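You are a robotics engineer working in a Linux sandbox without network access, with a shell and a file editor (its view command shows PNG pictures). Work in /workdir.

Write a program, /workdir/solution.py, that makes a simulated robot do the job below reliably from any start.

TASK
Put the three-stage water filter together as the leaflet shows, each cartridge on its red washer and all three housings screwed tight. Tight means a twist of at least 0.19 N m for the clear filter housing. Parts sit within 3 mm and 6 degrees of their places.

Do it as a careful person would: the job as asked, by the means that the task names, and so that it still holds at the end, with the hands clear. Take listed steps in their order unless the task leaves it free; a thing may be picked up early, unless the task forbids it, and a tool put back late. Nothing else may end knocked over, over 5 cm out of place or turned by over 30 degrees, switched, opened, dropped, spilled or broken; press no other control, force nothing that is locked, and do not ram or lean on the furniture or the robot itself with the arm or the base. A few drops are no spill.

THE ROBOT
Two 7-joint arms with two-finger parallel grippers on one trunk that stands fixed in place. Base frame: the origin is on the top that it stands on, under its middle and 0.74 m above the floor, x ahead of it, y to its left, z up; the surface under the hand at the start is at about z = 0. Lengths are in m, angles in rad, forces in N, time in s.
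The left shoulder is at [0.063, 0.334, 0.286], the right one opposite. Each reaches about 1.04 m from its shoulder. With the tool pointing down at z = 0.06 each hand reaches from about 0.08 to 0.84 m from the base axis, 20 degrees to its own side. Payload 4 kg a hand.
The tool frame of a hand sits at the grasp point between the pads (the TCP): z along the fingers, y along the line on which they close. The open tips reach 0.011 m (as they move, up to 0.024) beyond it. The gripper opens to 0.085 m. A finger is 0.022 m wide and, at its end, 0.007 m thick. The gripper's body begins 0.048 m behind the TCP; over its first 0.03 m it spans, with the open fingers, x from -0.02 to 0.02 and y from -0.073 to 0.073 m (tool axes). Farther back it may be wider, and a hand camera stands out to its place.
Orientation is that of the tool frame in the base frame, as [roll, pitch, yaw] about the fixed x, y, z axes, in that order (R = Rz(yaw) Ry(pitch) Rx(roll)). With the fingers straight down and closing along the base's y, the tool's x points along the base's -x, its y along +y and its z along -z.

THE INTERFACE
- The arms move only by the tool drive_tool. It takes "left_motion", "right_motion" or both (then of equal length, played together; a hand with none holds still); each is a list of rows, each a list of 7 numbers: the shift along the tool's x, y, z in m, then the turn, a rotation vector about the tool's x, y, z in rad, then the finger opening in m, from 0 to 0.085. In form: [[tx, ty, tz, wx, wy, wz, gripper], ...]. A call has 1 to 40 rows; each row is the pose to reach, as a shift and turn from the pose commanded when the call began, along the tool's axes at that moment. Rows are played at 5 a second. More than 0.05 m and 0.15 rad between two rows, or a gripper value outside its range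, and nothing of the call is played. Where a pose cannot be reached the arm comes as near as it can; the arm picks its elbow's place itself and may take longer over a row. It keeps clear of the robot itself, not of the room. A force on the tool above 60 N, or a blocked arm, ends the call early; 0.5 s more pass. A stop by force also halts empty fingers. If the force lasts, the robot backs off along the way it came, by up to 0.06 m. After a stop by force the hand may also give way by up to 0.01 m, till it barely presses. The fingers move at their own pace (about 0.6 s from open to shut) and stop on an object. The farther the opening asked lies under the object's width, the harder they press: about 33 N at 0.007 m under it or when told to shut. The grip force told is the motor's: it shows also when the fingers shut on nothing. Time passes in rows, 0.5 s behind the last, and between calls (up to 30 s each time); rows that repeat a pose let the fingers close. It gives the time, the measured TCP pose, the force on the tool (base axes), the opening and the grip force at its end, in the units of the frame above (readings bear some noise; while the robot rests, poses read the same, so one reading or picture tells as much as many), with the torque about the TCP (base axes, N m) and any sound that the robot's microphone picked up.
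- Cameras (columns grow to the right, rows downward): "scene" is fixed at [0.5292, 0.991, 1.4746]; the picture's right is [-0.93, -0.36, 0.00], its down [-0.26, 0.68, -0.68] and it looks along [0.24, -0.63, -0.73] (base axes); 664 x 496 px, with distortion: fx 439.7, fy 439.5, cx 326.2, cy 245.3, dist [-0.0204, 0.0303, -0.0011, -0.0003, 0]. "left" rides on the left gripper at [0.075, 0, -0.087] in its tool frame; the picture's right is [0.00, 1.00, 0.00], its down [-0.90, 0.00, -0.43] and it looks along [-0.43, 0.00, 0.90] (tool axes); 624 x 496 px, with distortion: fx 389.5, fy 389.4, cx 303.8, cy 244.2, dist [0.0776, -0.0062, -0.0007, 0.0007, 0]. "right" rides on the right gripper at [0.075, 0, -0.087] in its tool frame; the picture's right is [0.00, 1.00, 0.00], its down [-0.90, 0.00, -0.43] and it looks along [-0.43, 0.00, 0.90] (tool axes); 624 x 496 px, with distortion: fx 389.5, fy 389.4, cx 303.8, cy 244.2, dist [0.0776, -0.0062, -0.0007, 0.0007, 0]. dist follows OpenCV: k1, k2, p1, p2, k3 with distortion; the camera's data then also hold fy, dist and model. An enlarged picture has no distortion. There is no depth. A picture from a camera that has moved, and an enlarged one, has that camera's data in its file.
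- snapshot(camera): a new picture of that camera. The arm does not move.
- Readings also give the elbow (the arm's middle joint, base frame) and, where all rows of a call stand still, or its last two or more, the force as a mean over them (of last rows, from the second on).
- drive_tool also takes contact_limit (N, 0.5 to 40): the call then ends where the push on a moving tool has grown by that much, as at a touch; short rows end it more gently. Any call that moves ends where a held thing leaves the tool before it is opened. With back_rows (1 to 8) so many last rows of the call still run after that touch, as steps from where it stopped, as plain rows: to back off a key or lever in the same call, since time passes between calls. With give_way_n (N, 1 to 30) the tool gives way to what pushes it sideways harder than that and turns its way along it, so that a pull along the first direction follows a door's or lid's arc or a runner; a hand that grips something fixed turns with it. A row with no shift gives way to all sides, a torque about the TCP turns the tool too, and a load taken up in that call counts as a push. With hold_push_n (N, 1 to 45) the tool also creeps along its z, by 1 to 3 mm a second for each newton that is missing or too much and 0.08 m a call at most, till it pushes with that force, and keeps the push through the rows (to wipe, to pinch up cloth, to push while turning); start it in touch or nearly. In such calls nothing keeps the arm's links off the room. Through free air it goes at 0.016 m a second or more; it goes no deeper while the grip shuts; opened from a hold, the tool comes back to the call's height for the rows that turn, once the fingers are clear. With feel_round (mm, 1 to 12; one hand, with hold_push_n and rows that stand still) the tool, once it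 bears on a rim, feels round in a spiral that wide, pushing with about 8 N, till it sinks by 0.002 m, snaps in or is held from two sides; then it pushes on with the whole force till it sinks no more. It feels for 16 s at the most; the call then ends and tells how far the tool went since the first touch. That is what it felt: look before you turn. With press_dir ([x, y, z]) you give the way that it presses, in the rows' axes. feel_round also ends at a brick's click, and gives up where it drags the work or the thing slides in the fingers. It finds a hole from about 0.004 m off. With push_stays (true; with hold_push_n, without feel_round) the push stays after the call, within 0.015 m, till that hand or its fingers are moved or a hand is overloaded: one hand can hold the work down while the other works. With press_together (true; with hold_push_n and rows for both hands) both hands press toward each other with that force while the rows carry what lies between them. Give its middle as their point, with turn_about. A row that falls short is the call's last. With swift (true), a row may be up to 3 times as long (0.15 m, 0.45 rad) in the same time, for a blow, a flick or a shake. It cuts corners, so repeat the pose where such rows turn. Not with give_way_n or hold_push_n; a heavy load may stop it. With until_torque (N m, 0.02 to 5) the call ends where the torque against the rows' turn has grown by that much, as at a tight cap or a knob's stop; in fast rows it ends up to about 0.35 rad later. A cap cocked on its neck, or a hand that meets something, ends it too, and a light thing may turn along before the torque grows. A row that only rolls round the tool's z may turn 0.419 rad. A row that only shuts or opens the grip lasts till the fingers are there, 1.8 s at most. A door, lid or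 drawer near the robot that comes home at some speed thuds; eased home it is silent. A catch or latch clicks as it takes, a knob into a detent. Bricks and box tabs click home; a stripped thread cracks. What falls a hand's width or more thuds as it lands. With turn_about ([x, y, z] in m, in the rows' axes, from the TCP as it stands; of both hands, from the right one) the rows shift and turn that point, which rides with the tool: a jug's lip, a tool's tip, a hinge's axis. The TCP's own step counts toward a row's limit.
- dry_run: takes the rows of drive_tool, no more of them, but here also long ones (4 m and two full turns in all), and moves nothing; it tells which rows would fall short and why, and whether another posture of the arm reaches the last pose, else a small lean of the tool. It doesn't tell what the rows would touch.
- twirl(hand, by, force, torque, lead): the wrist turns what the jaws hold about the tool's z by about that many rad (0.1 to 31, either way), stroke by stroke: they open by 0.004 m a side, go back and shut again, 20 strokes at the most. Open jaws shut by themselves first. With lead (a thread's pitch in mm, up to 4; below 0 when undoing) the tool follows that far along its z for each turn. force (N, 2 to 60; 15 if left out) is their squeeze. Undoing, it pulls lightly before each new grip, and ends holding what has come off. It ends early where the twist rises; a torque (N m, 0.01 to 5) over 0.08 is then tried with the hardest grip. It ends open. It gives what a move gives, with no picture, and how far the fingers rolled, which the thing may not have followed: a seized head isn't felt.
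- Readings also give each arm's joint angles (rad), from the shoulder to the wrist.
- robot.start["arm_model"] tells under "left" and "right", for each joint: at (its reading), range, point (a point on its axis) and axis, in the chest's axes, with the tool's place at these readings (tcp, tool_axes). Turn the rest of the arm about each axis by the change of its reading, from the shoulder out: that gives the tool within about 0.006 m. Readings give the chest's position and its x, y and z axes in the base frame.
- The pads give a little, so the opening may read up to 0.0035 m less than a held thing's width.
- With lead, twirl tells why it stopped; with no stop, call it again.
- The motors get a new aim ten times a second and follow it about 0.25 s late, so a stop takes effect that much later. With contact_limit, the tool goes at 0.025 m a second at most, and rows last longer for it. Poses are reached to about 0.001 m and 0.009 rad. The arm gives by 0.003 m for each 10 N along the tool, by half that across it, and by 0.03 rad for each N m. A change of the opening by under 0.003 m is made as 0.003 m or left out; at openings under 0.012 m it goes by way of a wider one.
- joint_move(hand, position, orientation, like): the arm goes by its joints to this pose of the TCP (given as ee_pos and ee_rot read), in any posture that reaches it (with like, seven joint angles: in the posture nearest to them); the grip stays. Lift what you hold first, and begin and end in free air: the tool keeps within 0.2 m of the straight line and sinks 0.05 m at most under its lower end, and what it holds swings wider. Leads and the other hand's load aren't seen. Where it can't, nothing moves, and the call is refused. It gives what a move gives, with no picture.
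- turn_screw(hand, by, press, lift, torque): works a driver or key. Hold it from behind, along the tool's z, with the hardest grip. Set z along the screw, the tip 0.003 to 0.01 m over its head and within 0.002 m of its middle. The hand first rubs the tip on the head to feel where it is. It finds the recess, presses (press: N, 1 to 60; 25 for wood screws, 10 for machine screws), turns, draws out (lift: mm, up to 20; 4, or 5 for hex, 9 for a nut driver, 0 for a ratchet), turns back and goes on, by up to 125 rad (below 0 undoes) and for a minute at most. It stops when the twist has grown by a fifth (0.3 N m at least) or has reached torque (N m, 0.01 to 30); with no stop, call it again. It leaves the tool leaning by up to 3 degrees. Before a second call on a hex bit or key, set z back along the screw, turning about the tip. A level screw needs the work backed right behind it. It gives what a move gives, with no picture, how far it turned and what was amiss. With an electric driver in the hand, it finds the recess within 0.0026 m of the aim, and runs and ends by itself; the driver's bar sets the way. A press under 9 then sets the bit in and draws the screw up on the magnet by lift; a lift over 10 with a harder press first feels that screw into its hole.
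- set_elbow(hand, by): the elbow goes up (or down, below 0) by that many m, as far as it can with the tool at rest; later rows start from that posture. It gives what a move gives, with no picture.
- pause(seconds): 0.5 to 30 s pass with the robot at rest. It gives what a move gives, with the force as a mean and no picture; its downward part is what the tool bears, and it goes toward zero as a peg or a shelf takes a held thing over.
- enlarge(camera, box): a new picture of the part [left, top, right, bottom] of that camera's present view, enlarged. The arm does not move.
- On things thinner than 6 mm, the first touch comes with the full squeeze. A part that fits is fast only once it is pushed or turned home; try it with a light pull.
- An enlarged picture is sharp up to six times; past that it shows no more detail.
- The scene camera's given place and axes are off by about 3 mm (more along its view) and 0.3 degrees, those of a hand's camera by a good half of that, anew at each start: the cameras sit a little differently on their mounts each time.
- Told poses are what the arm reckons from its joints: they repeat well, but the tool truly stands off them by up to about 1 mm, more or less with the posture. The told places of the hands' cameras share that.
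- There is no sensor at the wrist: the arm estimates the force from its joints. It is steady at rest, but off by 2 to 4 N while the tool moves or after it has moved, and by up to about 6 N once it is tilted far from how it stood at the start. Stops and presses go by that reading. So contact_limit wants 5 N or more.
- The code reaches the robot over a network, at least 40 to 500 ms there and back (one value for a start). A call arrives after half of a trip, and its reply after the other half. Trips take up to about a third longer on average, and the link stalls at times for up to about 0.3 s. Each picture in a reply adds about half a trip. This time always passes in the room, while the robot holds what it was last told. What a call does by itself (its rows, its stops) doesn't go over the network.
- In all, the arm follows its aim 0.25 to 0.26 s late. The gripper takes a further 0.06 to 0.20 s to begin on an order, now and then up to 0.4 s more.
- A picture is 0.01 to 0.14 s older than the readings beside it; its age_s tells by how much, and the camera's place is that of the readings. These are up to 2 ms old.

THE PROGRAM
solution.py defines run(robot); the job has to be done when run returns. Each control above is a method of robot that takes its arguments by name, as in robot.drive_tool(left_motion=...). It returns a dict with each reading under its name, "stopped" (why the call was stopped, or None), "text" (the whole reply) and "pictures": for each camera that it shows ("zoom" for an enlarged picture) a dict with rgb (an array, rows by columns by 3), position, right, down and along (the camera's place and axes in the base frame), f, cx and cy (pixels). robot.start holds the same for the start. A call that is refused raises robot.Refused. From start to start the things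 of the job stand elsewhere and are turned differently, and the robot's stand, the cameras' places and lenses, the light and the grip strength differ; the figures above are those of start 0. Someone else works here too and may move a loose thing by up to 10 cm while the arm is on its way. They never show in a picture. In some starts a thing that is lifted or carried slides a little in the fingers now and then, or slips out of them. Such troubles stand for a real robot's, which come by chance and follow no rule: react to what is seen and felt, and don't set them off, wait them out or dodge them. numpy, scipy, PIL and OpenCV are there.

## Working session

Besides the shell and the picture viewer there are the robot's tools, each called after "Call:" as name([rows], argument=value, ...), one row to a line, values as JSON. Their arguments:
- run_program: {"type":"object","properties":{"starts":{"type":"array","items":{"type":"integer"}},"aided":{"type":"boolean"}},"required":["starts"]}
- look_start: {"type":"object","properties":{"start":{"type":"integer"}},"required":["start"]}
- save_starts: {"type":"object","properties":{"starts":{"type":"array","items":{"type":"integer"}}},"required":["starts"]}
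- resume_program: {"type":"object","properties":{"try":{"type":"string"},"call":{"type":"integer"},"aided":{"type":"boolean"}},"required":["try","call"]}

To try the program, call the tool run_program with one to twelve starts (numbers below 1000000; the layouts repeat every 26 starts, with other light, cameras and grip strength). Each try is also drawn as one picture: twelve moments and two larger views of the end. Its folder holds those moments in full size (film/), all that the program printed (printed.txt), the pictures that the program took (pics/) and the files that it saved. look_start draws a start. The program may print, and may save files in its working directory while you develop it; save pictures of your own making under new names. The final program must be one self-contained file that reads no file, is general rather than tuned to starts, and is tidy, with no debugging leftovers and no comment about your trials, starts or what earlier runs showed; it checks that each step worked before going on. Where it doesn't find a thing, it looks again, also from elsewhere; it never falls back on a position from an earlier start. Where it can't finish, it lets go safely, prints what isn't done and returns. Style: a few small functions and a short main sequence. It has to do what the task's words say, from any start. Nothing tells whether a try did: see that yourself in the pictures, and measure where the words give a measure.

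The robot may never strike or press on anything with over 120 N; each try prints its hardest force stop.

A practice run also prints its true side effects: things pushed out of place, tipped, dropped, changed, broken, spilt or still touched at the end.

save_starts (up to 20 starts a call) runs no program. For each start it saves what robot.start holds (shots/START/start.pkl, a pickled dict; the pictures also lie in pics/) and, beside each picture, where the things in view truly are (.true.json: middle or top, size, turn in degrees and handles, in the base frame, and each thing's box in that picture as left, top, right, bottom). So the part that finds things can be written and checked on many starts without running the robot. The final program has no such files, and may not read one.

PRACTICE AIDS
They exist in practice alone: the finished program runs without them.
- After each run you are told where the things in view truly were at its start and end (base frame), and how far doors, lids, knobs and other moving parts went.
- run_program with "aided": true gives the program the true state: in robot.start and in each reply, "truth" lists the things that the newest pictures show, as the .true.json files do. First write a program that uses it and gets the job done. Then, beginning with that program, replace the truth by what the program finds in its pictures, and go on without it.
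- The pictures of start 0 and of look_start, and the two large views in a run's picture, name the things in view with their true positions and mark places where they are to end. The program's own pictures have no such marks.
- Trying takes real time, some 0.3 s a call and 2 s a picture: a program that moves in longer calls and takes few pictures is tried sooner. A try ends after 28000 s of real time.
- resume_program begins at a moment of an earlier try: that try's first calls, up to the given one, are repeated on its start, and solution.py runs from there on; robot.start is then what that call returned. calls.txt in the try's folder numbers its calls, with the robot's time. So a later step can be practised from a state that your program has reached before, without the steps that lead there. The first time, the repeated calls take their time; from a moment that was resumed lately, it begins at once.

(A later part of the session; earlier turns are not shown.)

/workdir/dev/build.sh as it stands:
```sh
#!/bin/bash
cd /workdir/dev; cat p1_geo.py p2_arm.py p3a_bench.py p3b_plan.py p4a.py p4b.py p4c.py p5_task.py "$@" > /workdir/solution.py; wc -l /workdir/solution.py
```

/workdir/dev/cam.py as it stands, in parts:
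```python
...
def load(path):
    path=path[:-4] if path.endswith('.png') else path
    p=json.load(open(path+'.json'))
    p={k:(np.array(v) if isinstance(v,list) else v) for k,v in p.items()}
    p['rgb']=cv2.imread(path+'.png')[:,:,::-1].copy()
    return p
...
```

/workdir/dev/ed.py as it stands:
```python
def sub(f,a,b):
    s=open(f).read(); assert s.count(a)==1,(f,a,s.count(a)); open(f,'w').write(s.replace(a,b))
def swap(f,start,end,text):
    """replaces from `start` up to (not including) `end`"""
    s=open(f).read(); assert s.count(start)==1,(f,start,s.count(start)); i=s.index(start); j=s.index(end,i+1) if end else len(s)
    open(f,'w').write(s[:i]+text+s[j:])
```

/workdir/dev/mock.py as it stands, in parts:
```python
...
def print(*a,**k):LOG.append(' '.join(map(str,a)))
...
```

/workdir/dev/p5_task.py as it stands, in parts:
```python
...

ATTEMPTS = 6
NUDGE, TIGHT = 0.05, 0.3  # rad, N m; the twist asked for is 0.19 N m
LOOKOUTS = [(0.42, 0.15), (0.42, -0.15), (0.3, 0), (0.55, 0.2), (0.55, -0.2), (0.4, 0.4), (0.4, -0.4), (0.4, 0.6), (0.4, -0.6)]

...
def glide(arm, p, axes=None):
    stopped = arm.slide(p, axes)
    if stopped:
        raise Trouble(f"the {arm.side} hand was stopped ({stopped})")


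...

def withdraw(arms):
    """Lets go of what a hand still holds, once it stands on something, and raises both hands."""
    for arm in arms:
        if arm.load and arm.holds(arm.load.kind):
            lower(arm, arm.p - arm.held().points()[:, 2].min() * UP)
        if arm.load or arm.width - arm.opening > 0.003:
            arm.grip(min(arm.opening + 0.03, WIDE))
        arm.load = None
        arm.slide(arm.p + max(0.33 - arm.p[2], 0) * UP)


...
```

```bash
cd /workdir/dev; python3 - <<'E'
from ed import *
sub('p5_task.py','''def withdraw(arms):''','''def draw_in(arms):
    """Brings a hand that is far out to the side straight in, since a swing from there could sweep along a wall."""
    for arm in arms:
        if arm.p @ arm.outward > SPAN:
            glide(arm, arm.p + (SPAN - arm.p @ arm.outward) * arm.outward)


def withdraw(arms):''')
sub('p5_task.py','''    try:
        withdraw(arms)
        survey''','''    try:
        draw_in(arms)
        withdraw(arms)
        survey''')
sub('p5_task.py','''ATTEMPTS = 6
''','''ATTEMPTS = 6
SPAN = 0.64  # how far to its side a hand may be when it first swings
''')
E
cat log.py; cat lg.sh; cd ..; for s in 106 116; do echo; echo == $s; awk '{printf "%s:%d:%s ", $1,$2,substr($4,1,1)}' runs/030_start$s/calls.txt | cut -c1200-4200; done
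```

```text
# ======== dev shim: logs only
import pickle, traceback
np.set_printoptions(precision=1, suppress=True, linewidth=200)
META, CLOCK, TAG, TRUTH, FORCE = [], [0], ["start"], [None], {}
LOGF = open("log.txt", "w")
def log(*a): print(f"{CLOCK[0]:.0f}", *[round(float(x), 2) if isinstance(x, float) else x for x in a], flush=True, file=LOGF)
_note = Arm.note
def note(self, reply):
    CLOCK[0] = reply["time"]; FORCE[self.side] = np.array(reply[self.side + "_force"])
    if reply["stopped"] and not any(w in reply["stopped"] for w in ("contact", "torque", "twist", "changed by as much", "it sank")): log("STOPPED", reply["stopped"][:90])
    return _note(self, reply)
Arm.note = note
def look(self):
    r = self.robot.snapshot(camera=self.side); picture = r["pictures"][self.side]; TRUTH[0] = r.get("truth")
    self.camera = self.camera or Camera(picture, self.p, self.axes)
    META.append(dict(tag=TAG[-1], side=self.side, p=self.p, axes=self.axes, width=self.width, truth=r.get("truth"), q=self.q, t=CLOCK[0]))
    view = View(self.camera, picture["rgb"], self.p, self.axes, self.width)
    return view
Arm.look = look
def true_of(part, truth=None):
    name = {"w": "washer" if part.kind is WASHER else "white", "b": "black", "o": "orange", "h": "filter housing", "s": "base"}[part.kind.name[0]]
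    c = [t for t in truth or TRUTH[0] or [] if name in t["name"] and (part.kind not in SIDES or "cartridge" in t["name"])]
    if not c: return "-"
    if part.kind is SOCKET:
        t = c[0]; return min((part.foot - placed([*t["centre"][:2], np.radians(t["yaw"])], np.array([x, 0, .04])) for x in SOCKETS), key=np.linalg.norm) * 1e3
    t = min(c, key=lambda t: np.linalg.norm(t["centre"] - part.middle))
    return f"{(part.middle - t['centre']) * 1e3}" + (f" tilt {t['tilt']} vs {np.degrees(np.arccos(min(part.axis[2], 1))):.1f}" if t["tilt"] > 1.5 or part.axis[2] < .9996 else "")
def tagged(name, tag):
    f = globals()[name]
    def g(*a, **k):
        TAG.append(tag(*a))
        try: return f(*a, **k)
        except Trouble as e:
            if not hasattr(e, "told"): e.told = log("TROUBLE in", TAG[-1], e)
            raise
        finally: TAG.pop()
    globals()[name] = g
def after(name, report):
    f = globals()[name]
    def g(*a, **k):
        r = f(*a, **k); report(r, *a); return r
    globals()[name] = g
def told_survey(r, views, bench):
    T = [t for m in META[-len(views):] for t in m["truth"] or []]
    log("bench", len(views), bench.base * [1e3, 1e3, 57.3], *[f"\n      {p.kind.name} {p.foot * 1e3} {p.score:.2f} err {true_of(p, T)}" for p in bench.loose if len(META) > len(views) or p.score < .55])
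after("read_bench", told_survey)
after("anyhow", lambda r, *a: TAG[-1][0] == "pick" and log("  see", r.kind.name, f"{r.score:.2f}", r.at_rest, true_of(r)))
after("examine", lambda r, *a: TAG[-1][0] in ("peek", "check", "screw", "put") and log("  ", TAG[-1][0], r.kind.name, f"{r.score:.2f}", "moved", (r.foot - a[1].foot) * 1e3, "err", true_of(r)))
after("lower", lambda r, arm, p: log("  lower short", round(r * 1e3, 1), FORCE[arm.side]))
after("plan_fit", lambda r, *a: log("==", r.part.kind.name, r.arm.side, "lying" * bool(r.part.lying), "to", r.target.foot * 1e3, "tilt", round(np.degrees(np.arccos(min(1, -r.put.axes[2, 2])))), f"cost {r.pick.cost:.1f} {r.put.cost:.1f}"))
TW, BENCH, LOW, STATES = [], [None], {}, []
after("plan_strokes", lambda r, *a: log("  strokes", r[0].side, round(np.degrees(r[1])), "tilt", round(np.degrees(np.arccos(min(1, -r[2].axes[2, 2]))))))
_spin = Arm.spin
def spin(self, angle, lead, **k):
    r = _spin(self, angle, lead, **k)
    if angle > 0: TW.append(("!" if r else "") + ("/" if angle > .06 else "o" if self.opening > .06 else "") + f"{self.twist * 100:.0f}")
    return r
Arm.spin = spin
def screwed(r, arms, bench, stage):
    log("  screwed", round(bench.turned[stage], 2), *TW); TW.clear()
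after("screw", screwed)
_swing = Arm.swing
def swing(self, q, halvings=2):
    q0 = self.q; r = _swing(self, q, halvings)
    if halvings == 1: log("HALVED")
    if r: log("SWING", r[:80], self.side, q0.round(3).tolist(), q.round(3).tolist(), self.other.q.round(3).tolist(), self.width)
    elif np.abs(self.q - q).max() > .3: log("SWING OFF", self.side, (self.q - q) * 57.3)
    return r
Arm.swing = swing
_note2 = Arm.note
def note(self, reply):
    r = _note2(self, reply); b = BENCH[0]
    if "heard" in reply["text"].lower() or "sound" in reply["text"].lower():
        log("  SOUND", [l for l in reply["text"].splitlines() if "sound" in l.lower() or "heard" in l.lower()][0][:100])
    if b is not None and b.homes:
        L = self.link_points(self.q)[0]; g = [s(L).min() - LINK_RADIUS for s in b.furniture()[3:] + b.limits()]
        H = self.p + hand_points(self.width) @ self.axes.T; g += [s(H).min() for s in b.limits()]
        k = (self.side, str(TAG[-1]), int(np.argmin(g)))
        if min(g) < min(LOW.get(k, [1])[0], .004): LOW[k] = (min(g), round(CLOCK[0]), self.q.round(2).tolist())
    return r
Arm.note = note
_read = read_bench
def read_bench(views, bench):
    BENCH[0] = bench; STATES.append((len(META), len(views), pickle.dumps({k: [(p.kind.name, p.foot, p.axis) for p in v] if k in ("loose", "homes") else len(v) if k == "fitted" else v for k, v in vars(bench).items() if k != "bumps"})))
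    try: return _read(views, bench)
    except Trouble as e: log("  MISSING", len(views), e); raise
tagged("survey", lambda *a: "survey")
tagged("approach", lambda bench, plan: ("pick", plan.part.kind.name))
tagged("deliver", lambda bench, plan, stage: ("peek", plan.part.kind.name, stage))
tagged("put", lambda arm, part, target: ("put", part.kind.name))
_drive = Arm.drive
def drive(self, rows, **k):
    p = self.p; r = _drive(self, rows, **k)
    if "feel_round" in k: log("  FEEL", (self.p - p) * 1e3, bool(r))
    return r
Arm.drive = drive
tagged("fit", lambda arms, bench, kind, stage: ("check", kind.name, stage))
tagged("screw", lambda arms, bench, stage: ("screw", stage))
_run = run
def run(robot):
    try: _run(robot)
    except Exception: log(traceback.format_exc()[-900:])
    log("LOW", {k: (round(v[0] * 1e3), *v[1:]) for k, v in LOW.items()})
    pickle.dump(META, open("meta.pkl", "wb")); pickle.dump(STATES, open("states.pkl", "wb"))
#!/bin/bash
# lg.sh run : the unusual lines of a dev log
grep -v '^[ .]*$' $(ls /workdir/runs/$1/log.txt /workdir/runs/$1/printed.txt 2>/dev/null | head -1) | grep -v '^      .*err \[[ -]*[0-3]\.[0-9]* *-\?[0-3]\.[0-9 ]* *-\?0\.[5 ]*\] *$' | cut -c1-150 | grep -v "lower short -\?[0-9]\.[0-9]\|True \[\|  check \|screw [a-z]\|peek .* 0\.[3-9].*err \[[ -]*[0-2]\.[0-9]* *-\?[0-2]\.[0-9 ]* *-\?[0-2]\.[0-9 ]*\]$\|== .* to .*\(49\|57\|52\)\. \]\|strokes\|Trying\|on purpose\|SOUND heard: thud\|HALVED\|screwed\| bench \|LOW {}"

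== 106
:301:d 136:303:d 137:304:d 138:306:j 139:310:j 140:313:j 141:314:j 142:316:d 143:316:s 144:317:d 145:318:d 146:321:d 147:322:d 148:323:d 149:324:s 150:330:j 151:333:j 152:334:d 153:338:j 154:341:j 155:342:j 156:342:s 157:344:d 158:344:s 159:345:d 160:348:d 161:350:d 162:351:d 163:354:j 164:357:j 165:358:j 166:360:j 167:361:d 168:361:s 169:362:d 170:363:d 171:366:d 172:367:d 173:369:d 174:369:s 175:374:j 176:377:j 177:378:d 178:381:j 179:383:j 180:383:s 181:385:j 182:386:d 183:388:j 184:388:s 185:390:d 186:390:s 187:391:d 188:394:d 189:396:d 190:397:d 191:399:j 192:403:j 193:408:j 194:409:d 195:409:s 196:410:d 197:411:d 198:413:d 199:413:s 200:431:d 201:432:d 202:434:j 203:438:j 204:443:j 205:443:s 206:444:d 207:445:d 208:453:d 209:454:d 210:456:d 211:457:d 212:458:d 213:460:j 214:461:d 215:465:j 216:468:j 217:471:j 218:472:s 219:477:j 220:477:s 221:483:j 222:483:s 223:488:j 224:489:s 225:490:d 226:493:j 227:496:j 228:496:s 229:502:j 230:502:s 231:507:j 232:508:s 233:513:j 234:513:s 235:515:d 236:518:j 237:520:j 238:520:s 239:526:j 240:526:s 241:532:j 242:532:s 243:537:j 244:538:s 245:545:j 246:549:j 247:550:d 248:554:j 249:559:j 250:559:s 251:561:d 252:561:s 253:562:d 254:565:d 255:566:d 256:568:d 257:571:j 258:574:j 259:575:d 260:575:s 261:576:d 262:577:d 263:584:d 264:585:d 265:587:d 266:587:s 267:590:j 268:592:j 269:593:d 270:596:j 271:598:j 272:600:j 273:600:s 274:601:d 275:604:d 276:605:d 277:607:d 278:608:d 279:610:d 280:611:d 281:613:d 282:614:d 283:616:d 284:617:d 285:619:d 286:620:d 287:622:d 288:623:d 289:625:d 290:626:d 291:628:d 292:629:d 293:631:d 294:632:d 295:634:d 296:635:d 297:637:d 298:638:d 299:640:d 300:642:d 301:643:d 302:644:d 303:646:d 304:648:d 305:649:d 306:651:d 307:652:d 308:654:d 309:655:d 310:657:d 311:659:d 312:660:d 313:662:d 314:663:d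 315:665:d 316:666:d 317:668:d 318:669:d 319:671:d 320:672:d 321:674:d 322:675:d 323:677:d 324:678:d 325:679:d 326:680:d 327:681:d 328:682:d 329:683:d 330:684:d 331:685:d 332:686:d 333:687:d 334:688:d 335:689:d 336:690:d 337:692:d 338:695:j 339:697:j 340:700:j 341:701:d 342:703:j 343:703:s 344:705:d 345:705:s 346:706:d 347:709:d 348:710:d 349:712:d 350:714:j 351:717:j 352:718:d 353:718:s 354:719:d 355:720:d 356:728:d 357:729:d 358:730:d 359:731:s 360:735:j 361:738:j 362:739:d 363:742:j 364:744:j 365:744:s 366:745:d 367:748:d 368:749:d 369:752:d 370:754:d 371:757:d 372:758:d 373:760:d 374:762:d 375:765:d 376:767:d 377:769:d 378:771:d 379:774:d 380:775:d 381:778:d 382:780:d 383:783:d 384:784:d 385:786:d 386:788:d 387:791:d 388:792:d 389:795:d 390:797:d 391:800:d 392:801:d 393:803:d 394:805:d 395:808:d 396:809:d 397:810:d 398:811:d 399:812:d 400:813:d 401:814:d 402:815:d 403:816:d 404:817:d 405:818:d 406:819:d 407:820:d 408:821:d 409:822:d 410:823:d 411:824:d 412:825:d 413:826:d 414:830:j 415:831:d 416:834:j 417:834:s 418:835:d 419:836:s 420:837:d 421:840:d 422:841:d 423:843:d 424:846:j 425:848:j 426:850:d 427:850:s 428:851:d 429:852:d 430:859:d 431:861:d 432:862:d 433:862:s 434:865:j 435:

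== 116
2:d 137:223:d 138:226:d 139:227:d 140:228:d 141:228:s 142:232:j 143:233:d 144:235:j 145:235:s 146:236:d 147:237:s 148:238:d 149:240:d 150:241:d 151:243:d 152:245:j 153:247:j 154:248:j 155:249:d 156:249:s 157:250:d 158:251:d 159:258:d 160:259:d 161:261:d 162:261:s 163:262:d 164:266:j 165:269:j 166:269:s 167:270:d 168:272:d 169:273:d 170:275:d 171:276:d 172:278:d 173:279:d 174:281:d 175:282:d 176:283:d 177:284:d 178:286:d 179:287:d 180:289:d 181:290:d 182:292:d 183:293:d 184:295:d 185:296:d 186:297:d 187:298:d 188:301:d 189:302:d 190:304:d 191:305:d 192:307:d 193:308:d 194:310:d 195:311:d 196:313:d 197:314:d 198:315:d 199:316:d 200:318:d 201:319:d 202:321:d 203:322:d 204:324:d 205:325:d 206:326:d 207:327:d 208:329:d 209:330:d 210:332:d 211:333:d 212:335:d 213:336:d 214:337:d 215:338:d 216:340:d 217:341:d 218:342:d 219:342:d 220:343:d 221:344:d 222:345:d 223:346:d 224:347:d 225:348:d 226:348:d 227:349:d 228:350:d 229:351:d 230:352:d 231:355:j 232:356:d 233:358:j 234:360:j 235:360:s 236:361:d 237:361:s 238:362:d 239:365:d 240:366:d 241:368:d 242:370:j 243:373:j 244:374:j 245:375:d 246:375:s 247:376:d 248:377:d 249:384:d 250:385:d 251:386:d 252:387:d 253:388:d 254:393:j 255:397:j 256:397:s 257:403:j 258:403:s 259:408:j 260:408:s 261:413:j 262:414:s 263:415:d 264:418:j 265:418:s 266:423:j 267:423:s 268:428:j 269:429:s 270:434:j 271:434:s 272:441:j 273:442:d 274:444:j 275:444:s 276:445:d 277:446:s 278:446:d 279:449:d 280:450:d 281:452:d 282:453:j 283:454:d 284:454:s 285:455:d 286:457:j 287:457:s 288:458:d 289:458:d 290:460:d 291:460:s 292:478:d 293:479:d 294:480:d 295:481:d 296:482:d 297:483:d 298:485:j 299:485:s 300:491:j 301:491:s 302:496:j 303:496:s 304:502:j 305:502:s 306:502:d 307:506:j 308:506:s 309:511:j 310:511:s 311:517:j 312:517:s 313:522:j 314:522:s 315:554:j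 316:555:d 317:557:j 318:557:s 319:558:d 320:558:s 321:559:d 322:562:d 323:563:d 324:565:d 325:566:j 326:569:j 327:572:j 328:573:d 329:573:s 330:574:d 331:574:d 332:582:d 333:583:d 334:584:d 335:584:s 336:586:d 337:590:j 338:591:s 339:591:d 340:594:d 341:595:d 342:598:d 343:599:d 344:602:d 345:603:d 346:605:d 347:606:d 348:608:d 349:609:d 350:612:d 351:613:d 352:615:d 353:616:d 354:619:d 355:620:d 356:623:d 357:624:d 358:626:d 359:627:d 360:630:d 361:631:d 362:634:d 363:635:d 364:637:d 365:638:d 366:641:d 367:642:d 368:644:d 369:645:d 370:646:d 371:647:d 372:648:d 373:649:d 374:650:d 375:650:d 376:651:d 377:652:d 378:653:d 379:654:d 380:655:d 381:656:d 382:656:d 383:657:d 384:658:d 385:659:d 386:660:d 387:674:d 388:676:j 389:677:j 390:679:j 391:679:s 392:680:d 393:680:s 394:681:d 395:685:d 396:686:d 397:687:d 398:692:j 399:696:j 400:696:s 401:697:d 402:698:d 403:705:d 404:706:d 405:707:d 406:709:d 407:711:j 408:713:j 409:713:s 410:714:d 411:715:s 412:715:d 413:718:d 414:720:d 415:721:d 416:723:j 417:725:j 418:727:j 419:729:d 420:729:s 421:730:d 422:730:d 423:738:d 424:739:d 425:740:d 426:740:s 427:742:d 428:746:j 429:746:s 430:747:d 431:749:d 432:750:d 433:753:d 434:754:d 435:757:d 436:758
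```

View /workdir/runs/030_start116/film.png

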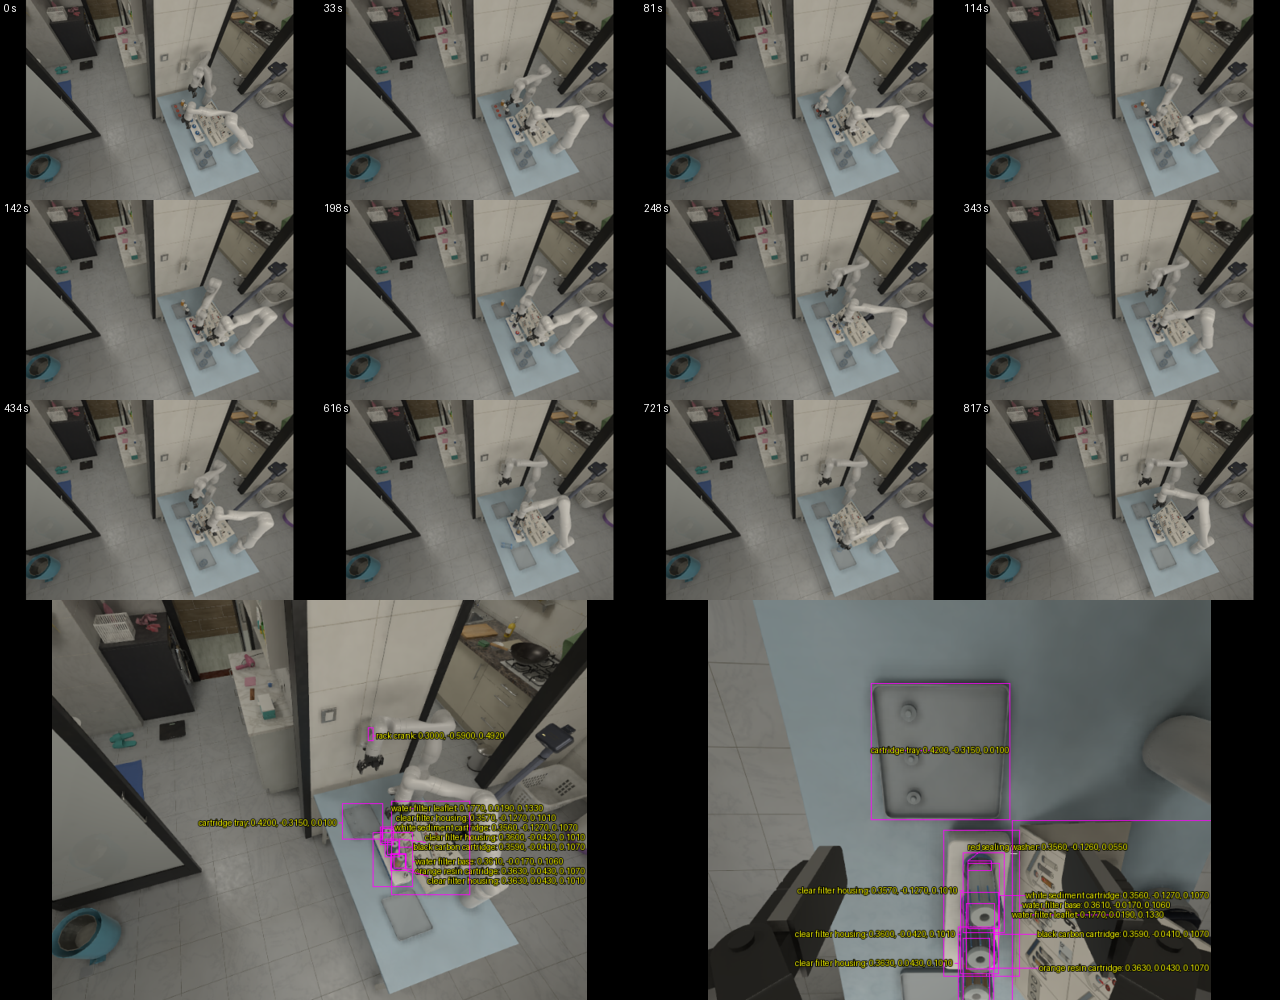

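```bash
cd /workdir; cat dev/mont.py; python3 - <<'E'
import json,glob
for run in ('116','106'):
    out=[]
    for f in sorted(glob.glob(f'/workdir/runs/030_start{run}/pics/*.json')):
        j=json.load(open(f));t=j.get('time_s',j.get('time',0))
        if 355<t<600:out.append(f"{f.split('/')[-1][:-5]}:{t:.0f}")
    print(run,*out)
E
```

```text
import sys,cv2,numpy as np
def mont(files,out,cols=2,scale=1.0):
    ims=[]
    for f in files:
        im=cv2.imread(f) if isinstance(f,str) else f
        w,h=int(624*scale),int(496*scale)
        k=min(w/im.shape[1],h/im.shape[0])
        im=cv2.resize(im,None,fx=k,fy=k,interpolation=cv2.INTER_AREA)
        c=np.zeros((h,w,3),np.uint8);c[:im.shape[0],:im.shape[1]]=im[:h,:w]
        if isinstance(f,str):cv2.putText(c,f.split('/')[-1][:-4],(4,14),0,0.45,(0,255,255),1)
        ims.append(c)
    while len(ims)%cols: ims.append(np.zeros_like(ims[0]))
    cv2.imwrite(out,np.vstack([np.hstack(ims[i:i+cols]) for i in range(0,len(ims),cols)]))
if __name__=='__main__':
    mont(sys.argv[4:],sys.argv[1],int(sys.argv[2]),float(sys.argv[3]))
116
106
```

```bash
cd /workdir; ls runs/030_start116/pics/*.png | sed 's/.*\///;s/.png//' | tr '\n' ' '; echo; grep -c snapshot runs/030_start116/calls.txt; grep snapshot runs/030_start116/calls.txt | awk '{printf "%s:%d ",$1,$2}'; echo; ls runs/030_start106/pics/*.png | sed 's/.*\///;s/.png//' | tr '\n' ' '; echo; grep snapshot runs/030_start106/calls.txt | awk '{printf "%s:%d ",$1,$2}'
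```

```text
000_left 000_right 000_scene 007_left 010_left 013_left 016_left 021_right 024_right 027_right 030_right 035_right 038_right 046_right 053_right 059_right 061_right 069_right 077_right 080_right 083_right 092_right 097_right 101_right 105_right 107_right 116_right 123_right 127_right 129_right 139_right 146_right 150_right 152_right 163_right 169_right 174_left 176_left 186_left 192_left 197_left 271_left 274_left 283_left 294_left 296_left 299_left 301_left 304_right 306_right 308_right 311_right 315_left 317_left 324_left 327_left 332_left 341_left 343_left 345_left 347_left 350_right 353_right 355_right 357_right 362_left 364_left 373_left 380_left 383_left 438_left 440_left 448_left 457_left 459_left 469_left 475_left 478_left 
75
6:6 8:11 10:17 12:22 16:27 18:33 20:38 22:44 26:79 28:81 35:89 41:96 45:102 47:103 54:112 60:120 63:125 65:126 73:138 77:142 81:148 84:152 86:154 94:166 100:173 103:177 105:179 114:191 120:198 124:205 126:206 135:221 141:228 145:235 147:237 156:249 162:261 166:269 235:360 237:361 246:375 256:397 258:403 260:408 262:414 265:418 267:423 269:429 271:434 275:444 277:446 284:454 287:457 291:460 299:485 301:491 303:496 305:502 308:506 310:511 312:517 314:522 318:557 320:558 329:573 335:584 338:591 391:679 393:680 400:696 409:713 411:715 420:729 426:740 429:746 
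000_left 000_right 000_scene 006_left 009_left 012_left 015_left 020_right 023_right 026_right 029_right 034_right 037_right 040_right 043_right 048_left 051_left 061_left 065_left 070_left 077_left 079_left 089_left 093_left 098_left 103_left 105_left 115_left 119_left 124_left 132_left 134_left 145_left 151_left 159_left 161_left 172_left 179_left 187_right 189_right 200_right 206_right 213_left 217_left 219_left 229_left 233_left 240_left 254_left 256_left 259_left 261_left 265_right 267_right 269_right 272_right 276_right 278_right 280_right 282_right 289_right 291_right 300_right 306_right 313_left 386_right 388_right 397_right 403_right 409_left 464_right 466_right 474_right 480_right 488_left 
5:5 7:11 9:17 11:23 15:29 17:35 19:40 21:46 25:60 27:65 29:71 31:77 35:113 37:115 45:132 49:137 53:143 59:154 61:156 69:169 73:174 77:195 81:205 83:207 92:220 96:225 100:237 107:253 109:255 118:275 124:283 131:296 133:297 143:316 149:324 156:342 158:344 168:361 174:369 180:383 184:388 186:390 195:409 199:413 205:443 218:472 220:477 222:483 224:489 228:496 230:502 232:508 234:513 238:520 240:526 242:532 244:538 250:559 252:561 260:575 266:587 273:600 343:703 345:705 353:718 359:731 365:744 417:834 419:836 427:850 433:862 440:882 
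```

```bash
cd /workdir/runs/030_start116/pics; python3 /workdir/dev/mont.py /tmp/m.png 3 0.68 274_left.png 283_left.png 294_left.png 315_left.png 317_left.png 324_left.png 327_left.png 332_left.png 341_left.png; cd ../../030_start106/pics;  python3 /workdir/dev/mont.py /tmp/m2.png 2 0.9 219_left.png 229_left.png 233_left.png 240_left.png
```

```text
(no output)
```

View /tmp/m.png

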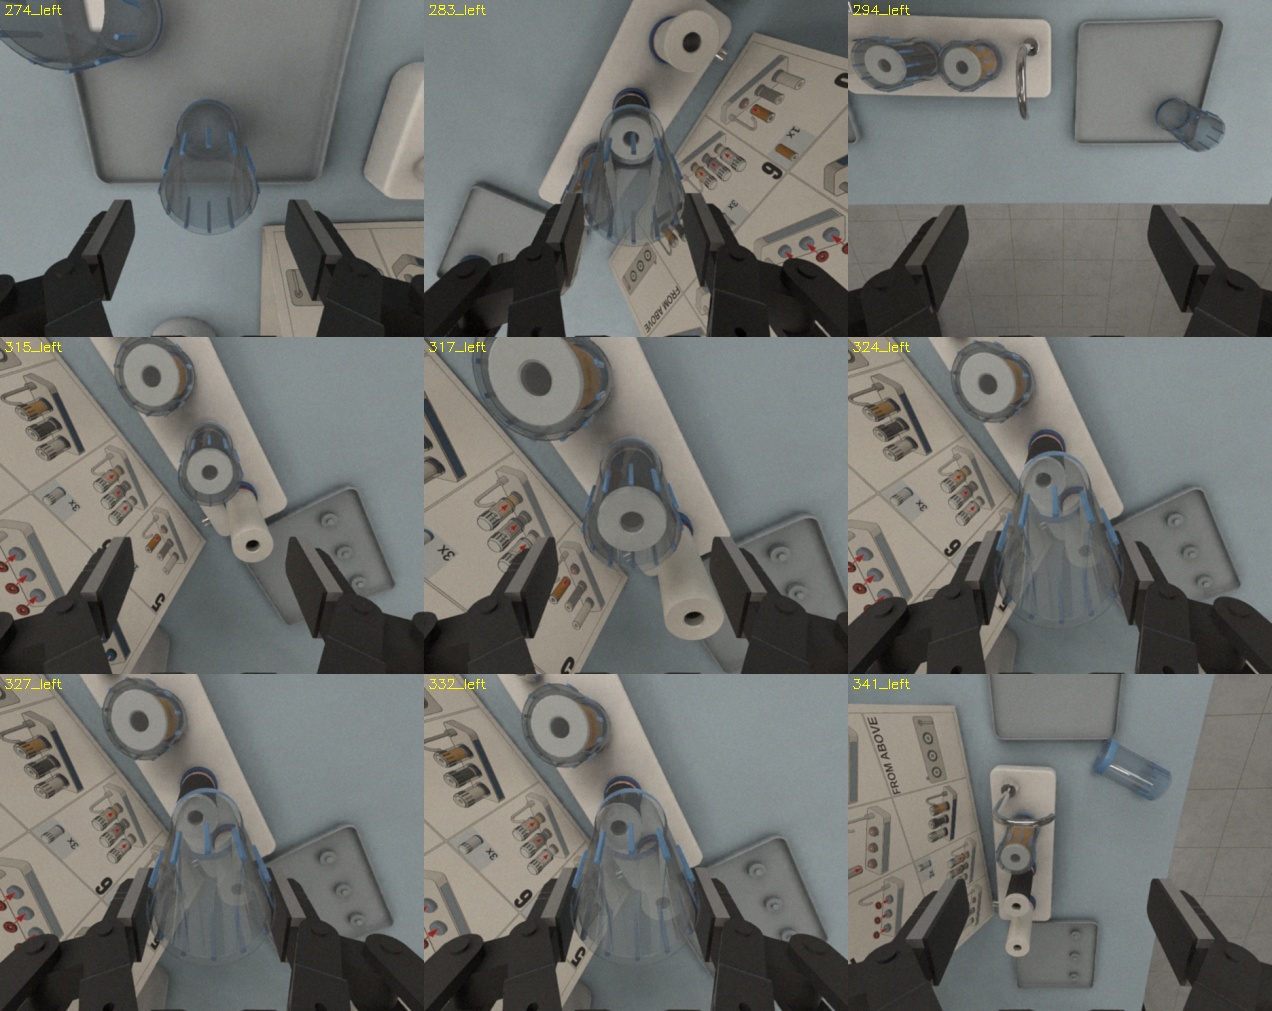

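View /tmp/m2.png

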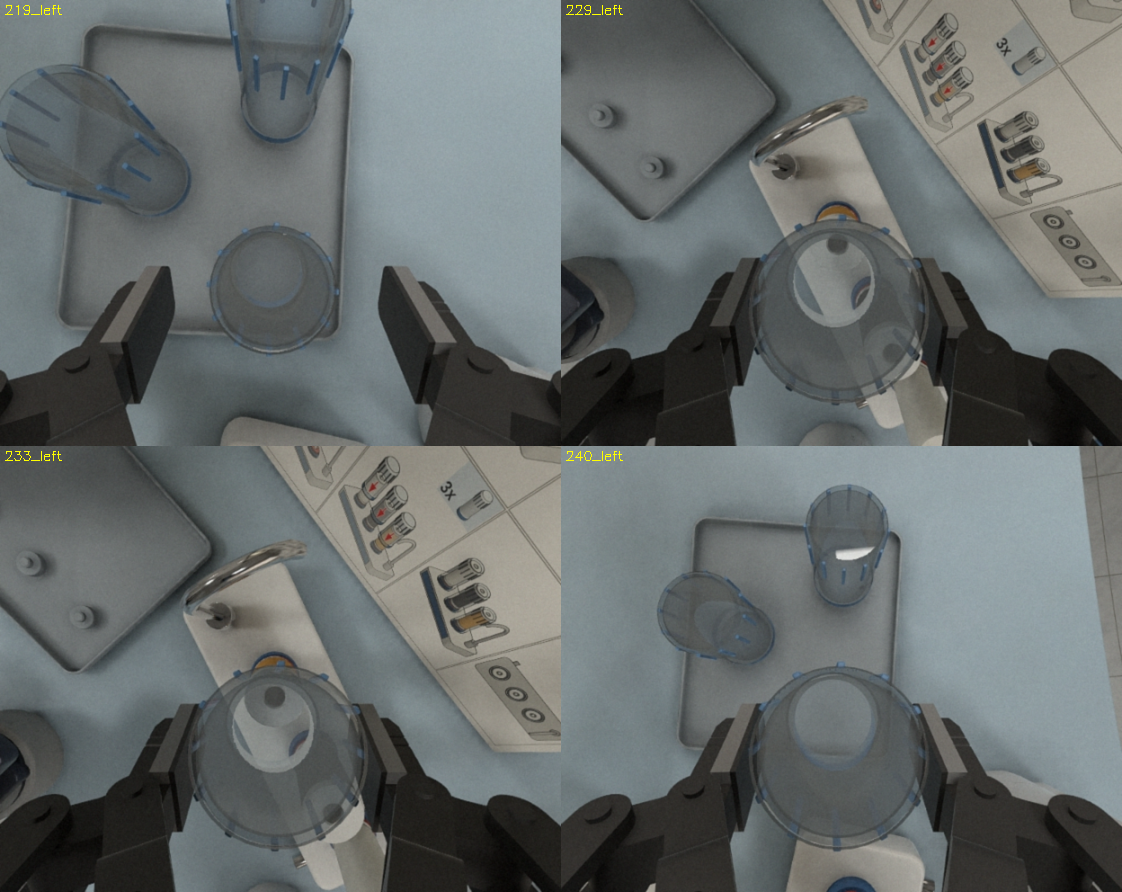

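```bash
cd /workdir/dev; ./build.sh log.py
```

```text
1228 /workdir/solution.py
```

Call:
run_program(starts=[106,116,111], aided=true)

```text
start 106: the program ran to its end; ended at 1376 s after 656 calls; force stops 0; side effects: none; picture: runs/035_start106/film.png
truly, at the start (base frame, m): water filter base middle [0.241, -0.188, 0.106], turned 71.0 degrees; red sealing washer middle [0.167, 0.187, 0.016], turned -93.0 degrees; red sealing washer middle [0.164, 0.117, 0.016], turned -93.0 degrees; red sealing washer middle [0.161, 0.047, 0.016], turned -93.0 degrees; white sediment cartridge middle [0.257, 0.113, 0.054], turned -93.0 degrees; orange resin cartridge middle [0.26, 0.183, 0.054], turned -93.0 degrees; clear filter housing middle [0.201, -0.453, 0.065], turned -100.0 degrees; clear filter housing middle [0.279, -0.53, 0.065], turned -100.0 degrees; clear filter housing middle [0.179, -0.575, 0.065], turned -100.0 degrees; water filter leaflet middle [0.483, -0.156, 0.133], turned -96.0 degrees; housing tray middle [0.234, -0.522, 0.007], turned -100.0 degrees; rack crank middle [0.3, 0.39, 0.492], turned to 0.0 degrees (shut 0.0, open 1080.0)
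truly, at the end (base frame, m): water filter base middle [0.241, -0.188, 0.106], turned 71.0 degrees; red sealing washer middle [0.232, -0.212, 0.055], turned 176.0 degrees; red sealing washer middle [0.206, -0.292, 0.055], turned 118.0 degrees; white sediment cartridge middle [0.205, -0.292, 0.107], turned 43.0 degrees; black carbon cartridge middle [0.232, -0.212, 0.107], turned 148.0 degrees; clear filter housing middle [0.233, -0.212, 0.101], turned -39.0 degrees; clear filter housing middle [0.205, -0.292, 0.101], turned -10.0 degrees; water filter leaflet middle [0.483, -0.156, 0.133], turned -96.0 degrees; housing tray middle [0.234, -0.522, 0.007], turned -100.0 degrees
truly, parts that move: rack crank turns from 0 (shut) to 1080 (open) degrees: 0 at the start, 0 to 0 on the way, 0 at the end
Trying again: the housing does not go into its place.
Trying again: the housing does not go into its place.
Trying again: the housing is no longer where it was.
Trying again: the housing does not go into its place.
The filter is assembled.

start 116: the program ran to its end; ended at 576 s after 376 calls; force stops 0; side effects: none; picture: runs/035_start116/film.png
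truly, at the start (base frame, m): water filter base middle [0.372, -0.018, 0.106], turned 90.0 degrees; red sealing washer middle [0.468, -0.385, 0.016], turned 90.0 degrees; red sealing washer middle [0.468, -0.315, 0.016], turned 90.0 degrees; red sealing washer middle [0.468, -0.245, 0.016], turned 90.0 degrees; white sediment cartridge middle [0.375, -0.315, 0.054], turned 90.0 degrees; black carbon cartridge middle [0.375, -0.245, 0.054], turned 90.0 degrees; orange resin cartridge middle [0.375, -0.385, 0.054], turned 90.0 degrees; clear filter housing middle [0.465, 0.233, 0.065], turned 90.0 degrees; clear filter housing middle [0.375, 0.295, 0.065], turned 90.0 degrees; clear filter housing middle [0.465, 0.357, 0.065], turned 90.0 degrees; rack crank middle [0.3, -0.59, 0.492], turned to 0.0 degrees (shut 0.0, open 1080.0); cartridge tray middle [0.42, -0.315, 0.01], turned 90.0 degrees; water filter leaflet middle [0.177, 0.019, 0.133], turned 93.0 degrees; housing tray middle [0.42, 0.295, 0.007], turned 90.0 degrees
truly, at the end (base frame, m): water filter base middle [0.373, -0.018, 0.106], turned 90.0 degrees; red sealing washer middle [0.372, -0.043, 0.055], turned 137.0 degrees; red sealing washer middle [0.372, -0.129, 0.055], turned 114.0 degrees; white sediment cartridge middle [0.372, -0.128, 0.107], turned -180.0 degrees; black carbon cartridge middle [0.372, -0.044, 0.107], turned 75.0 degrees; orange resin cartridge middle [0.373, 0.042, 0.107], turned 60.0 degrees; clear filter housing middle [0.373, 0.042, 0.101], turned 36.0 degrees; clear filter housing middle [0.372, -0.043, 0.101], turned 31.0 degrees; clear filter housing middle [0.372, -0.128, 0.101], turned 13.0 degrees; rack crank middle [0.3, -0.59, 0.492], turned to 0.0 degrees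 (shut 0.0, open 1080.0); water filter leaflet middle [0.177, 0.019, 0.133], turned 93.0 degrees; cartridge tray middle [0.42, -0.315, 0.01], turned 90.0 degrees
truly, parts that move: rack crank turns from 0 (shut) to 1080 (open) degrees: 0 at the start, 0 to 0 on the way, 0 at the end
The filter is assembled.

start 111: the program ran to its end; ended at 766 s after 406 calls; force stops 0; side effects: none; picture: runs/035_start111/film.png
truly, at the start (base frame, m): water filter base middle [0.202, 0.197, 0.106], turned -87.0 degrees; red sealing washer middle [0.191, 0.573, 0.016], turned -96.0 degrees; red sealing washer middle [0.184, 0.504, 0.016], turned -96.0 degrees; white sediment cartridge middle [0.276, 0.494, 0.054], turned -96.0 degrees; black carbon cartridge middle [0.269, 0.425, 0.054], turned -96.0 degrees; orange resin cartridge middle [0.283, 0.564, 0.054], turned -96.0 degrees; clear filter housing middle [0.17, -0.053, 0.065], turned -97.0 degrees; clear filter housing middle [0.252, -0.125, 0.065], turned -97.0 degrees; clear filter housing middle [0.155, -0.176, 0.065], turned -97.0 degrees; rack crank middle [0.3, 0.79, 0.492], turned to 0.0 degrees (shut 0.0, open 1080.0); water filter leaflet middle [0.524, 0.213, 0.133], turned -94.0 degrees; cartridge tray middle [0.231, 0.499, 0.01], turned -96.0 degrees; housing tray middle [0.207, -0.12, 0.007], turned -97.0 degrees
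truly, at the end (base frame, m): water filter base middle [0.202, 0.197, 0.106], turned -87.0 degrees; red sealing washer middle [0.206, 0.137, 0.055], turned 127.0 degrees; red sealing washer middle [0.202, 0.222, 0.055], turned 144.0 degrees; red sealing washer middle [0.197, 0.308, 0.055], turned 157.0 degrees; white sediment cartridge middle [0.197, 0.308, 0.107], turned -154.0 degrees; black carbon cartridge middle [0.202, 0.222, 0.107], turned -156.0 degrees; orange resin cartridge middle [0.206, 0.137, 0.107], turned 144.0 degrees; clear filter housing middle [0.205, 0.137, 0.101], turned -97.0 degrees; clear filter housing middle [0.201, 0.222, 0.101], turned 126.0 degrees; clear filter housing middle [0.197, 0.307, 0.101], turned 143.0 degrees; cartridge tray middle [0.231, 0.499, 0.01], turned -96.0 degrees; water filter leaflet middle [0.524, 0.213, 0.133], turned -94.0 degrees
truly, parts that move: rack crank turns from 0 (shut) to 1080 (open) degrees: 0 at the start, 0 to 0 on the way, 0 at the end
The filter is assembled.
```

```bash
cd /workdir; awk '/== housing/{f=1} f' runs/035_start106/log.txt | cut -c1-170 | grep -v "^      .*washer\|screwed"; echo; echo ---116; awk '/== housing/{f=1} f' runs/035_start116/log.txt | cut -c1-170 | grep -v "screwed\|screw "
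```

```text
335 == housing left  to [ 260.5 -130.6   49. ] tilt 30 cost 1.2 1.3
349   see housing 0.29 False [-2.3 -5.5 -4.1] tilt 0 vs 8.0
349 == housing left  to [ 260.5 -130.6   49. ] tilt 20 cost 1.0 0.9
355   see housing 0.33 False [-2.4 -6.1 -3. ] tilt 0 vs 9.2
357   see housing 0.29 False [-1.8 -6.6 -1.3] tilt 0 vs 9.6
362   lower short -0.4 [ 1.6 -0.6  1.6]
376    peek housing 0.29 moved [1.5 1.4 7.6] err [6.5 5.4 0.6] tilt 9 vs 0.4
376    peek orange cartridge 0.45 moved [1.4 0.2 0. ] err [0.9 0.6 0. ]
380   lower short 113.7 [ 0.9 -3.1  2.9]
380    put housing 0.25 moved [-0.4 -0.4  5.2] err [ 4.4  3.  -2.1] tilt 9 vs 0.2
398   FEEL [ 0.3  1.5 -0.1] False
398 TROUBLE in ('put', 'housing') the housing does not go into its place
411    peek housing 0.25 moved [-0.3 -2.4  6.3] err [-0.5 -7.5  0.2] tilt 2 vs 9.4
420   lower short 4.9 [-1.6  1.6  6.6]
504 bench 12 [ 242.  -187.8   71.3] 
      housing [ 179.6 -574.2    4. ] 0.80 err [0.6 0.8 0. ] 
      housing [ 279.  -529.4    4. ] 0.72 err [-0.   0.6  0. ] 
      housing [ 199.3 -452.6    4. ] 0.63 err [0.3 0.4 0. ]
504 == housing left  to [ 261.3 -131.    49. ] tilt 30 cost 1.3 1.3
520   see housing 0.28 False [-1.4 -6.  -3. ] tilt 0 vs 7.9
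520 == housing left  to [ 261.3 -131.    49. ] tilt 20 cost 1.1 0.9
526   see housing 0.32 False [-2.4 -6.5 -2.8] tilt 0 vs 9.3
527   see housing 0.30 False [-2.5 -6.6 -1.7] tilt 0 vs 9.7
532   lower short -0.6 [ 1.7 -1.1  1.7]
546    peek housing 0.26 moved [1.3 1.3 4.9] err [ 3.8  3.3 -2.8] tilt 9 vs 1.9
546    peek orange cartridge 0.53 moved [ 0.2 -0.   0. ] err [0.5 0.  0. ]
551   lower short 112.9 [-1.8 -1.5  0.7]
551    put housing 0.30 moved [0.5 0.5 8. ] err [ 4.8  3.7 -0.1] tilt 9 vs 0.7
568   FEEL [ 0.1  1.  -0.3] False
568 TROUBLE in ('put', 'housing') the housing does not go into its place
580    peek housing 0.24 moved [-0.3 -3.3  7.9] err [-0.9 -7.3  0. ] tilt 2 vs 9.9
590   lower short 5.3 [0.5 1.3 7.1]
677 bench 12 [ 241.8 -187.7   71.2] 
      housing [ 179.4 -574.5    4. ] 0.80 err [0.4 0.5 0. ] 
      housing [ 278.6 -529.5    4. ] 0.72 err [0.6 0.5 0. ] 
      housing [ 193.9 -453.4    4. ] 0.62 err [-0.1  0.6  0. ]
677 == housing left  to [ 261.1 -130.9   49. ] tilt 30 cost 1.3 1.3
694   see housing 0.24 False [-3.1 -4.7 -2.7] tilt 0 vs 7.5
694 TROUBLE in ('pick', 'housing') the housing is no longer where it was
778 bench 12 [ 242.  -187.6   71.3] 
      housing [ 179.5 -574.5    4. ] 0.81 err [0.5 0.5 0. ] 
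      housing [ 278.8 -529.6    4. ] 0.73 err [0.8 0.4 0. ] 
      housing [ 194.2 -453.4    4. ] 0.63 err [0.2 0.6 0. ]
778 == housing left  to [ 261.3 -130.7   49. ] tilt 30 cost 1.3 1.3
794   see housing 0.29 False [-2.2 -6.  -3.1] tilt 0 vs 8.8
794 == housing left  to [ 261.3 -130.7   49. ] tilt 20 cost 1.1 0.9
799   see housing 0.28 False [-3.4 -6.3 -3.5] tilt 0 vs 10.6
801   see housing 0.26 False [-3.9 -6.3 -2.2] tilt 0 vs 10.6
805   lower short -0.1 [-0.3  0.1  2. ]
821    peek housing 0.30 moved [1.3 1.3 8.6] err [ 5.7  4.5 -0. ] tilt 10 vs 0.2
821    peek orange cartridge 0.52 moved [-0.3 -0.7  0. ] err [ 1.  -0.4  0. ]
826   lower short 112.0 [-0.3 -2.1  1.3]
826    put housing 0.30 moved [1.1 1.1 8.4] err [ 5.5  3.8 -0.6] tilt 10 vs 0.2
843   FEEL [ 0.9 -0.1  0. ] False
843 TROUBLE in ('put', 'housing') the housing does not go into its place
857    peek housing 0.24 moved [-0.2 -2.1  8.5] err [-0.8 -7.3  1.3] tilt 2 vs 9.7
866   lower short 5.1 [ 0.5 -1.5  7.4]
954 bench 12 [ 242.1 -187.7   71.3] 
      housing [ 179.2 -574.2    4. ] 0.81 err [0.2 0.8 0. ] 
      housing [ 278.4 -529.2    4. ] 0.72 err [0.4 0.8 0. ] 
      housing [ 187.8 -453.2    4. ] 0.64 err [0.8 0.8 0. ]
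954 == housing right  to [ 261.4 -130.8   49. ] tilt 20 cost 1.7 1.1
975   see housing 0.85 True [0.2 1.1 0. ]
977   see housing 0.85 True [0.5 0.7 0. ]
981   lower short 0.1 [-0.6  0.2  0.8]
991    peek housing 0.69 moved [0.2 0.6 3.9] err [ 0.5  0.6 -0.2]
991    peek orange cartridge 0.78 moved [-1.1 -0.4  0. ] err [ 0.2 -0.2  0. ]
1000   lower short 5.3 [-0.6  0.2  1.6]
1003    check housing 0.48 moved [-0.   0.8  0. ] err [0.2 0.6 0. ]
1003   strokes left 90 tilt 0
1014    screw housing 0.63 moved [ 0.1 -1.1  0. ] err [ 0.3 -0.5  0. ]
1014    screw orange cartridge 0.78 moved [ 0.5 -0.3  0. ] err [ 0.8 -0.8  0. ]
1018   lower short -0.8 [-0.9 -1.7  3.1]
1107 == housing right  to [ 233.5 -212.3   49. ] tilt 20 cost 0.7 0.8
1118   see housing 0.80 True [-0.3  0.4  0. ]
1120   see housing 0.85 True [-0.1  0.6  0. ]
1124   lower short 0.2 [ 0.1 -0.8  0. ]
1134    peek housing 0.70 moved [0.7 0.7 4. ] err [-0.2  0.6  0.1]
1134    peek black cartridge 0.78 moved [-1.7  0.5  0. ] err [-0.2  0.2  0. ]
1143   lower short 5.2 [-0.4 -0.9  2. ]
1146    check housing 0.78 moved [0.6 0.5 0. ] err [-0.6 -0.3  0. ]
1146   strokes left 150 tilt 0
1159    screw housing 0.61 moved [ 0.7 -0.9  0. ] err [ 0.  -1.1  0. ]
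1159    screw black cartridge 0.78 moved [-0.5 -0.4  0. ] err [ 0.5 -0.6  0. ]
1164   lower short -0.3 [-0.6 -0.5  2.9]
1240 == housing right  to [ 205.2 -293.1   49. ] tilt 30 cost 0.9 1.6
1247   see housing 0.83 True [-0.7  1.7  0. ]
1249   see housing 0.82 True [-0.4  1.2  0. ]
1253   lower short 0.4 [ 0.   0.4 -0.4]
1263    peek housing 0.74 moved [0.6 0.3 4.5] err [-0.1  0.1 -0.2]
1263    peek white cartridge 0.68 moved [-0.5  1.6  0. ] err [-0.3  0.5  0. ]
1273   lower short 5.6 [0.1 1.  2. ]
1275    check housing 0.70 moved [-0.5 -0.7  0. ] err [-0.8 -0.2  0. ]
1275   strokes left 150 tilt 0
1295    screw housing 0.65 moved [1.3 0.2 0. ] err [0.5 0.  0. ]
1295    screw white cartridge 0.68 moved [-0.1  0.1  0. ] err [0.4 0.1 0. ]
1299   lower short -1.1 [-0.3 -1.   3. ]
1375 LOW {}

---116
231 == housing left  to [372.9  42.   49. ] tilt 0 cost 0.3 0.3
238   see housing 0.69 True [ 0.  -0.3  0. ]
239   see housing 0.76 True [-0.  -0.2  0. ]
243   lower short -0.3 [1.5 1.1 1.7]
252    peek housing 0.72 moved [-0.1 -0.1  3.4] err [-0.9 -0.5 -0.6] tilt 1 vs 1.6
252    peek orange cartridge 0.61 moved [0.2 0.3 0. ] err [0.  0.3 0. ]
261   lower short 4.9 [0.9 0.6 1.9]
264    check housing 0.56 moved [-0.9 -0.4  0. ] err [-0.8 -0.1 -0. ]
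264   strokes left 90 tilt 0
276   lower short -0.3 [ 0.3 -0.1  1.5]
359 == housing left  to [372.7 -42.8  49. ] tilt 0 cost 0.3 0.3
368   see housing 0.73 True [-0.1  0.2  0. ]
369   see housing 0.78 True [ 0.1 -0.1  0. ]
373   lower short -0.7 [ 1.  -0.2  1.9]
382    peek housing 0.63 moved [-0.1  0.2  3.3] err [-0.1 -0.8 -0.9]
382    peek black cartridge 0.70 moved [-1.1 -0.1  0. ] err [-0.4  0.1  0. ]
392   lower short 5.2 [ 0.8 -0.7  2.2]
394    check housing 0.64 moved [0.3 0.5 0. ] err [-0.1  0.7 -0. ]
394   strokes left 150 tilt 0
401   lower short -0.9 [-0.9 -0.5  3. ]
466 == housing left  to [ 371.1 -128.4   49. ] tilt 0 cost 0.3 0.4
472   see housing 0.74 True [0.1 0.5 0. ]
474   see housing 0.79 True [0.1 0.1 0. ]
477   lower short -0.2 [-0.1 -0.9  2.9]
485    peek housing 0.62 moved [ 0.  -0.4  3.3] err [-0.3 -0.6 -0.5]
485    peek white cartridge 0.70 moved [ 0.1 -0.1  0. ] err [ 0.2 -0.6  0. ]
494   lower short 10.0 [ 1.  -0.6  2.4]
494    put housing 0.61 moved [ 0.  -0.4 -0.7] err [-0.5  0.   0.3]
496    check housing 0.67 moved [0.4 1.6 0. ] err [-0.4  1.  -0. ]
496   strokes left 150 tilt 0
504   lower short -0.3 [ 1.1 -1.1  1.8]
576 LOW {}
```

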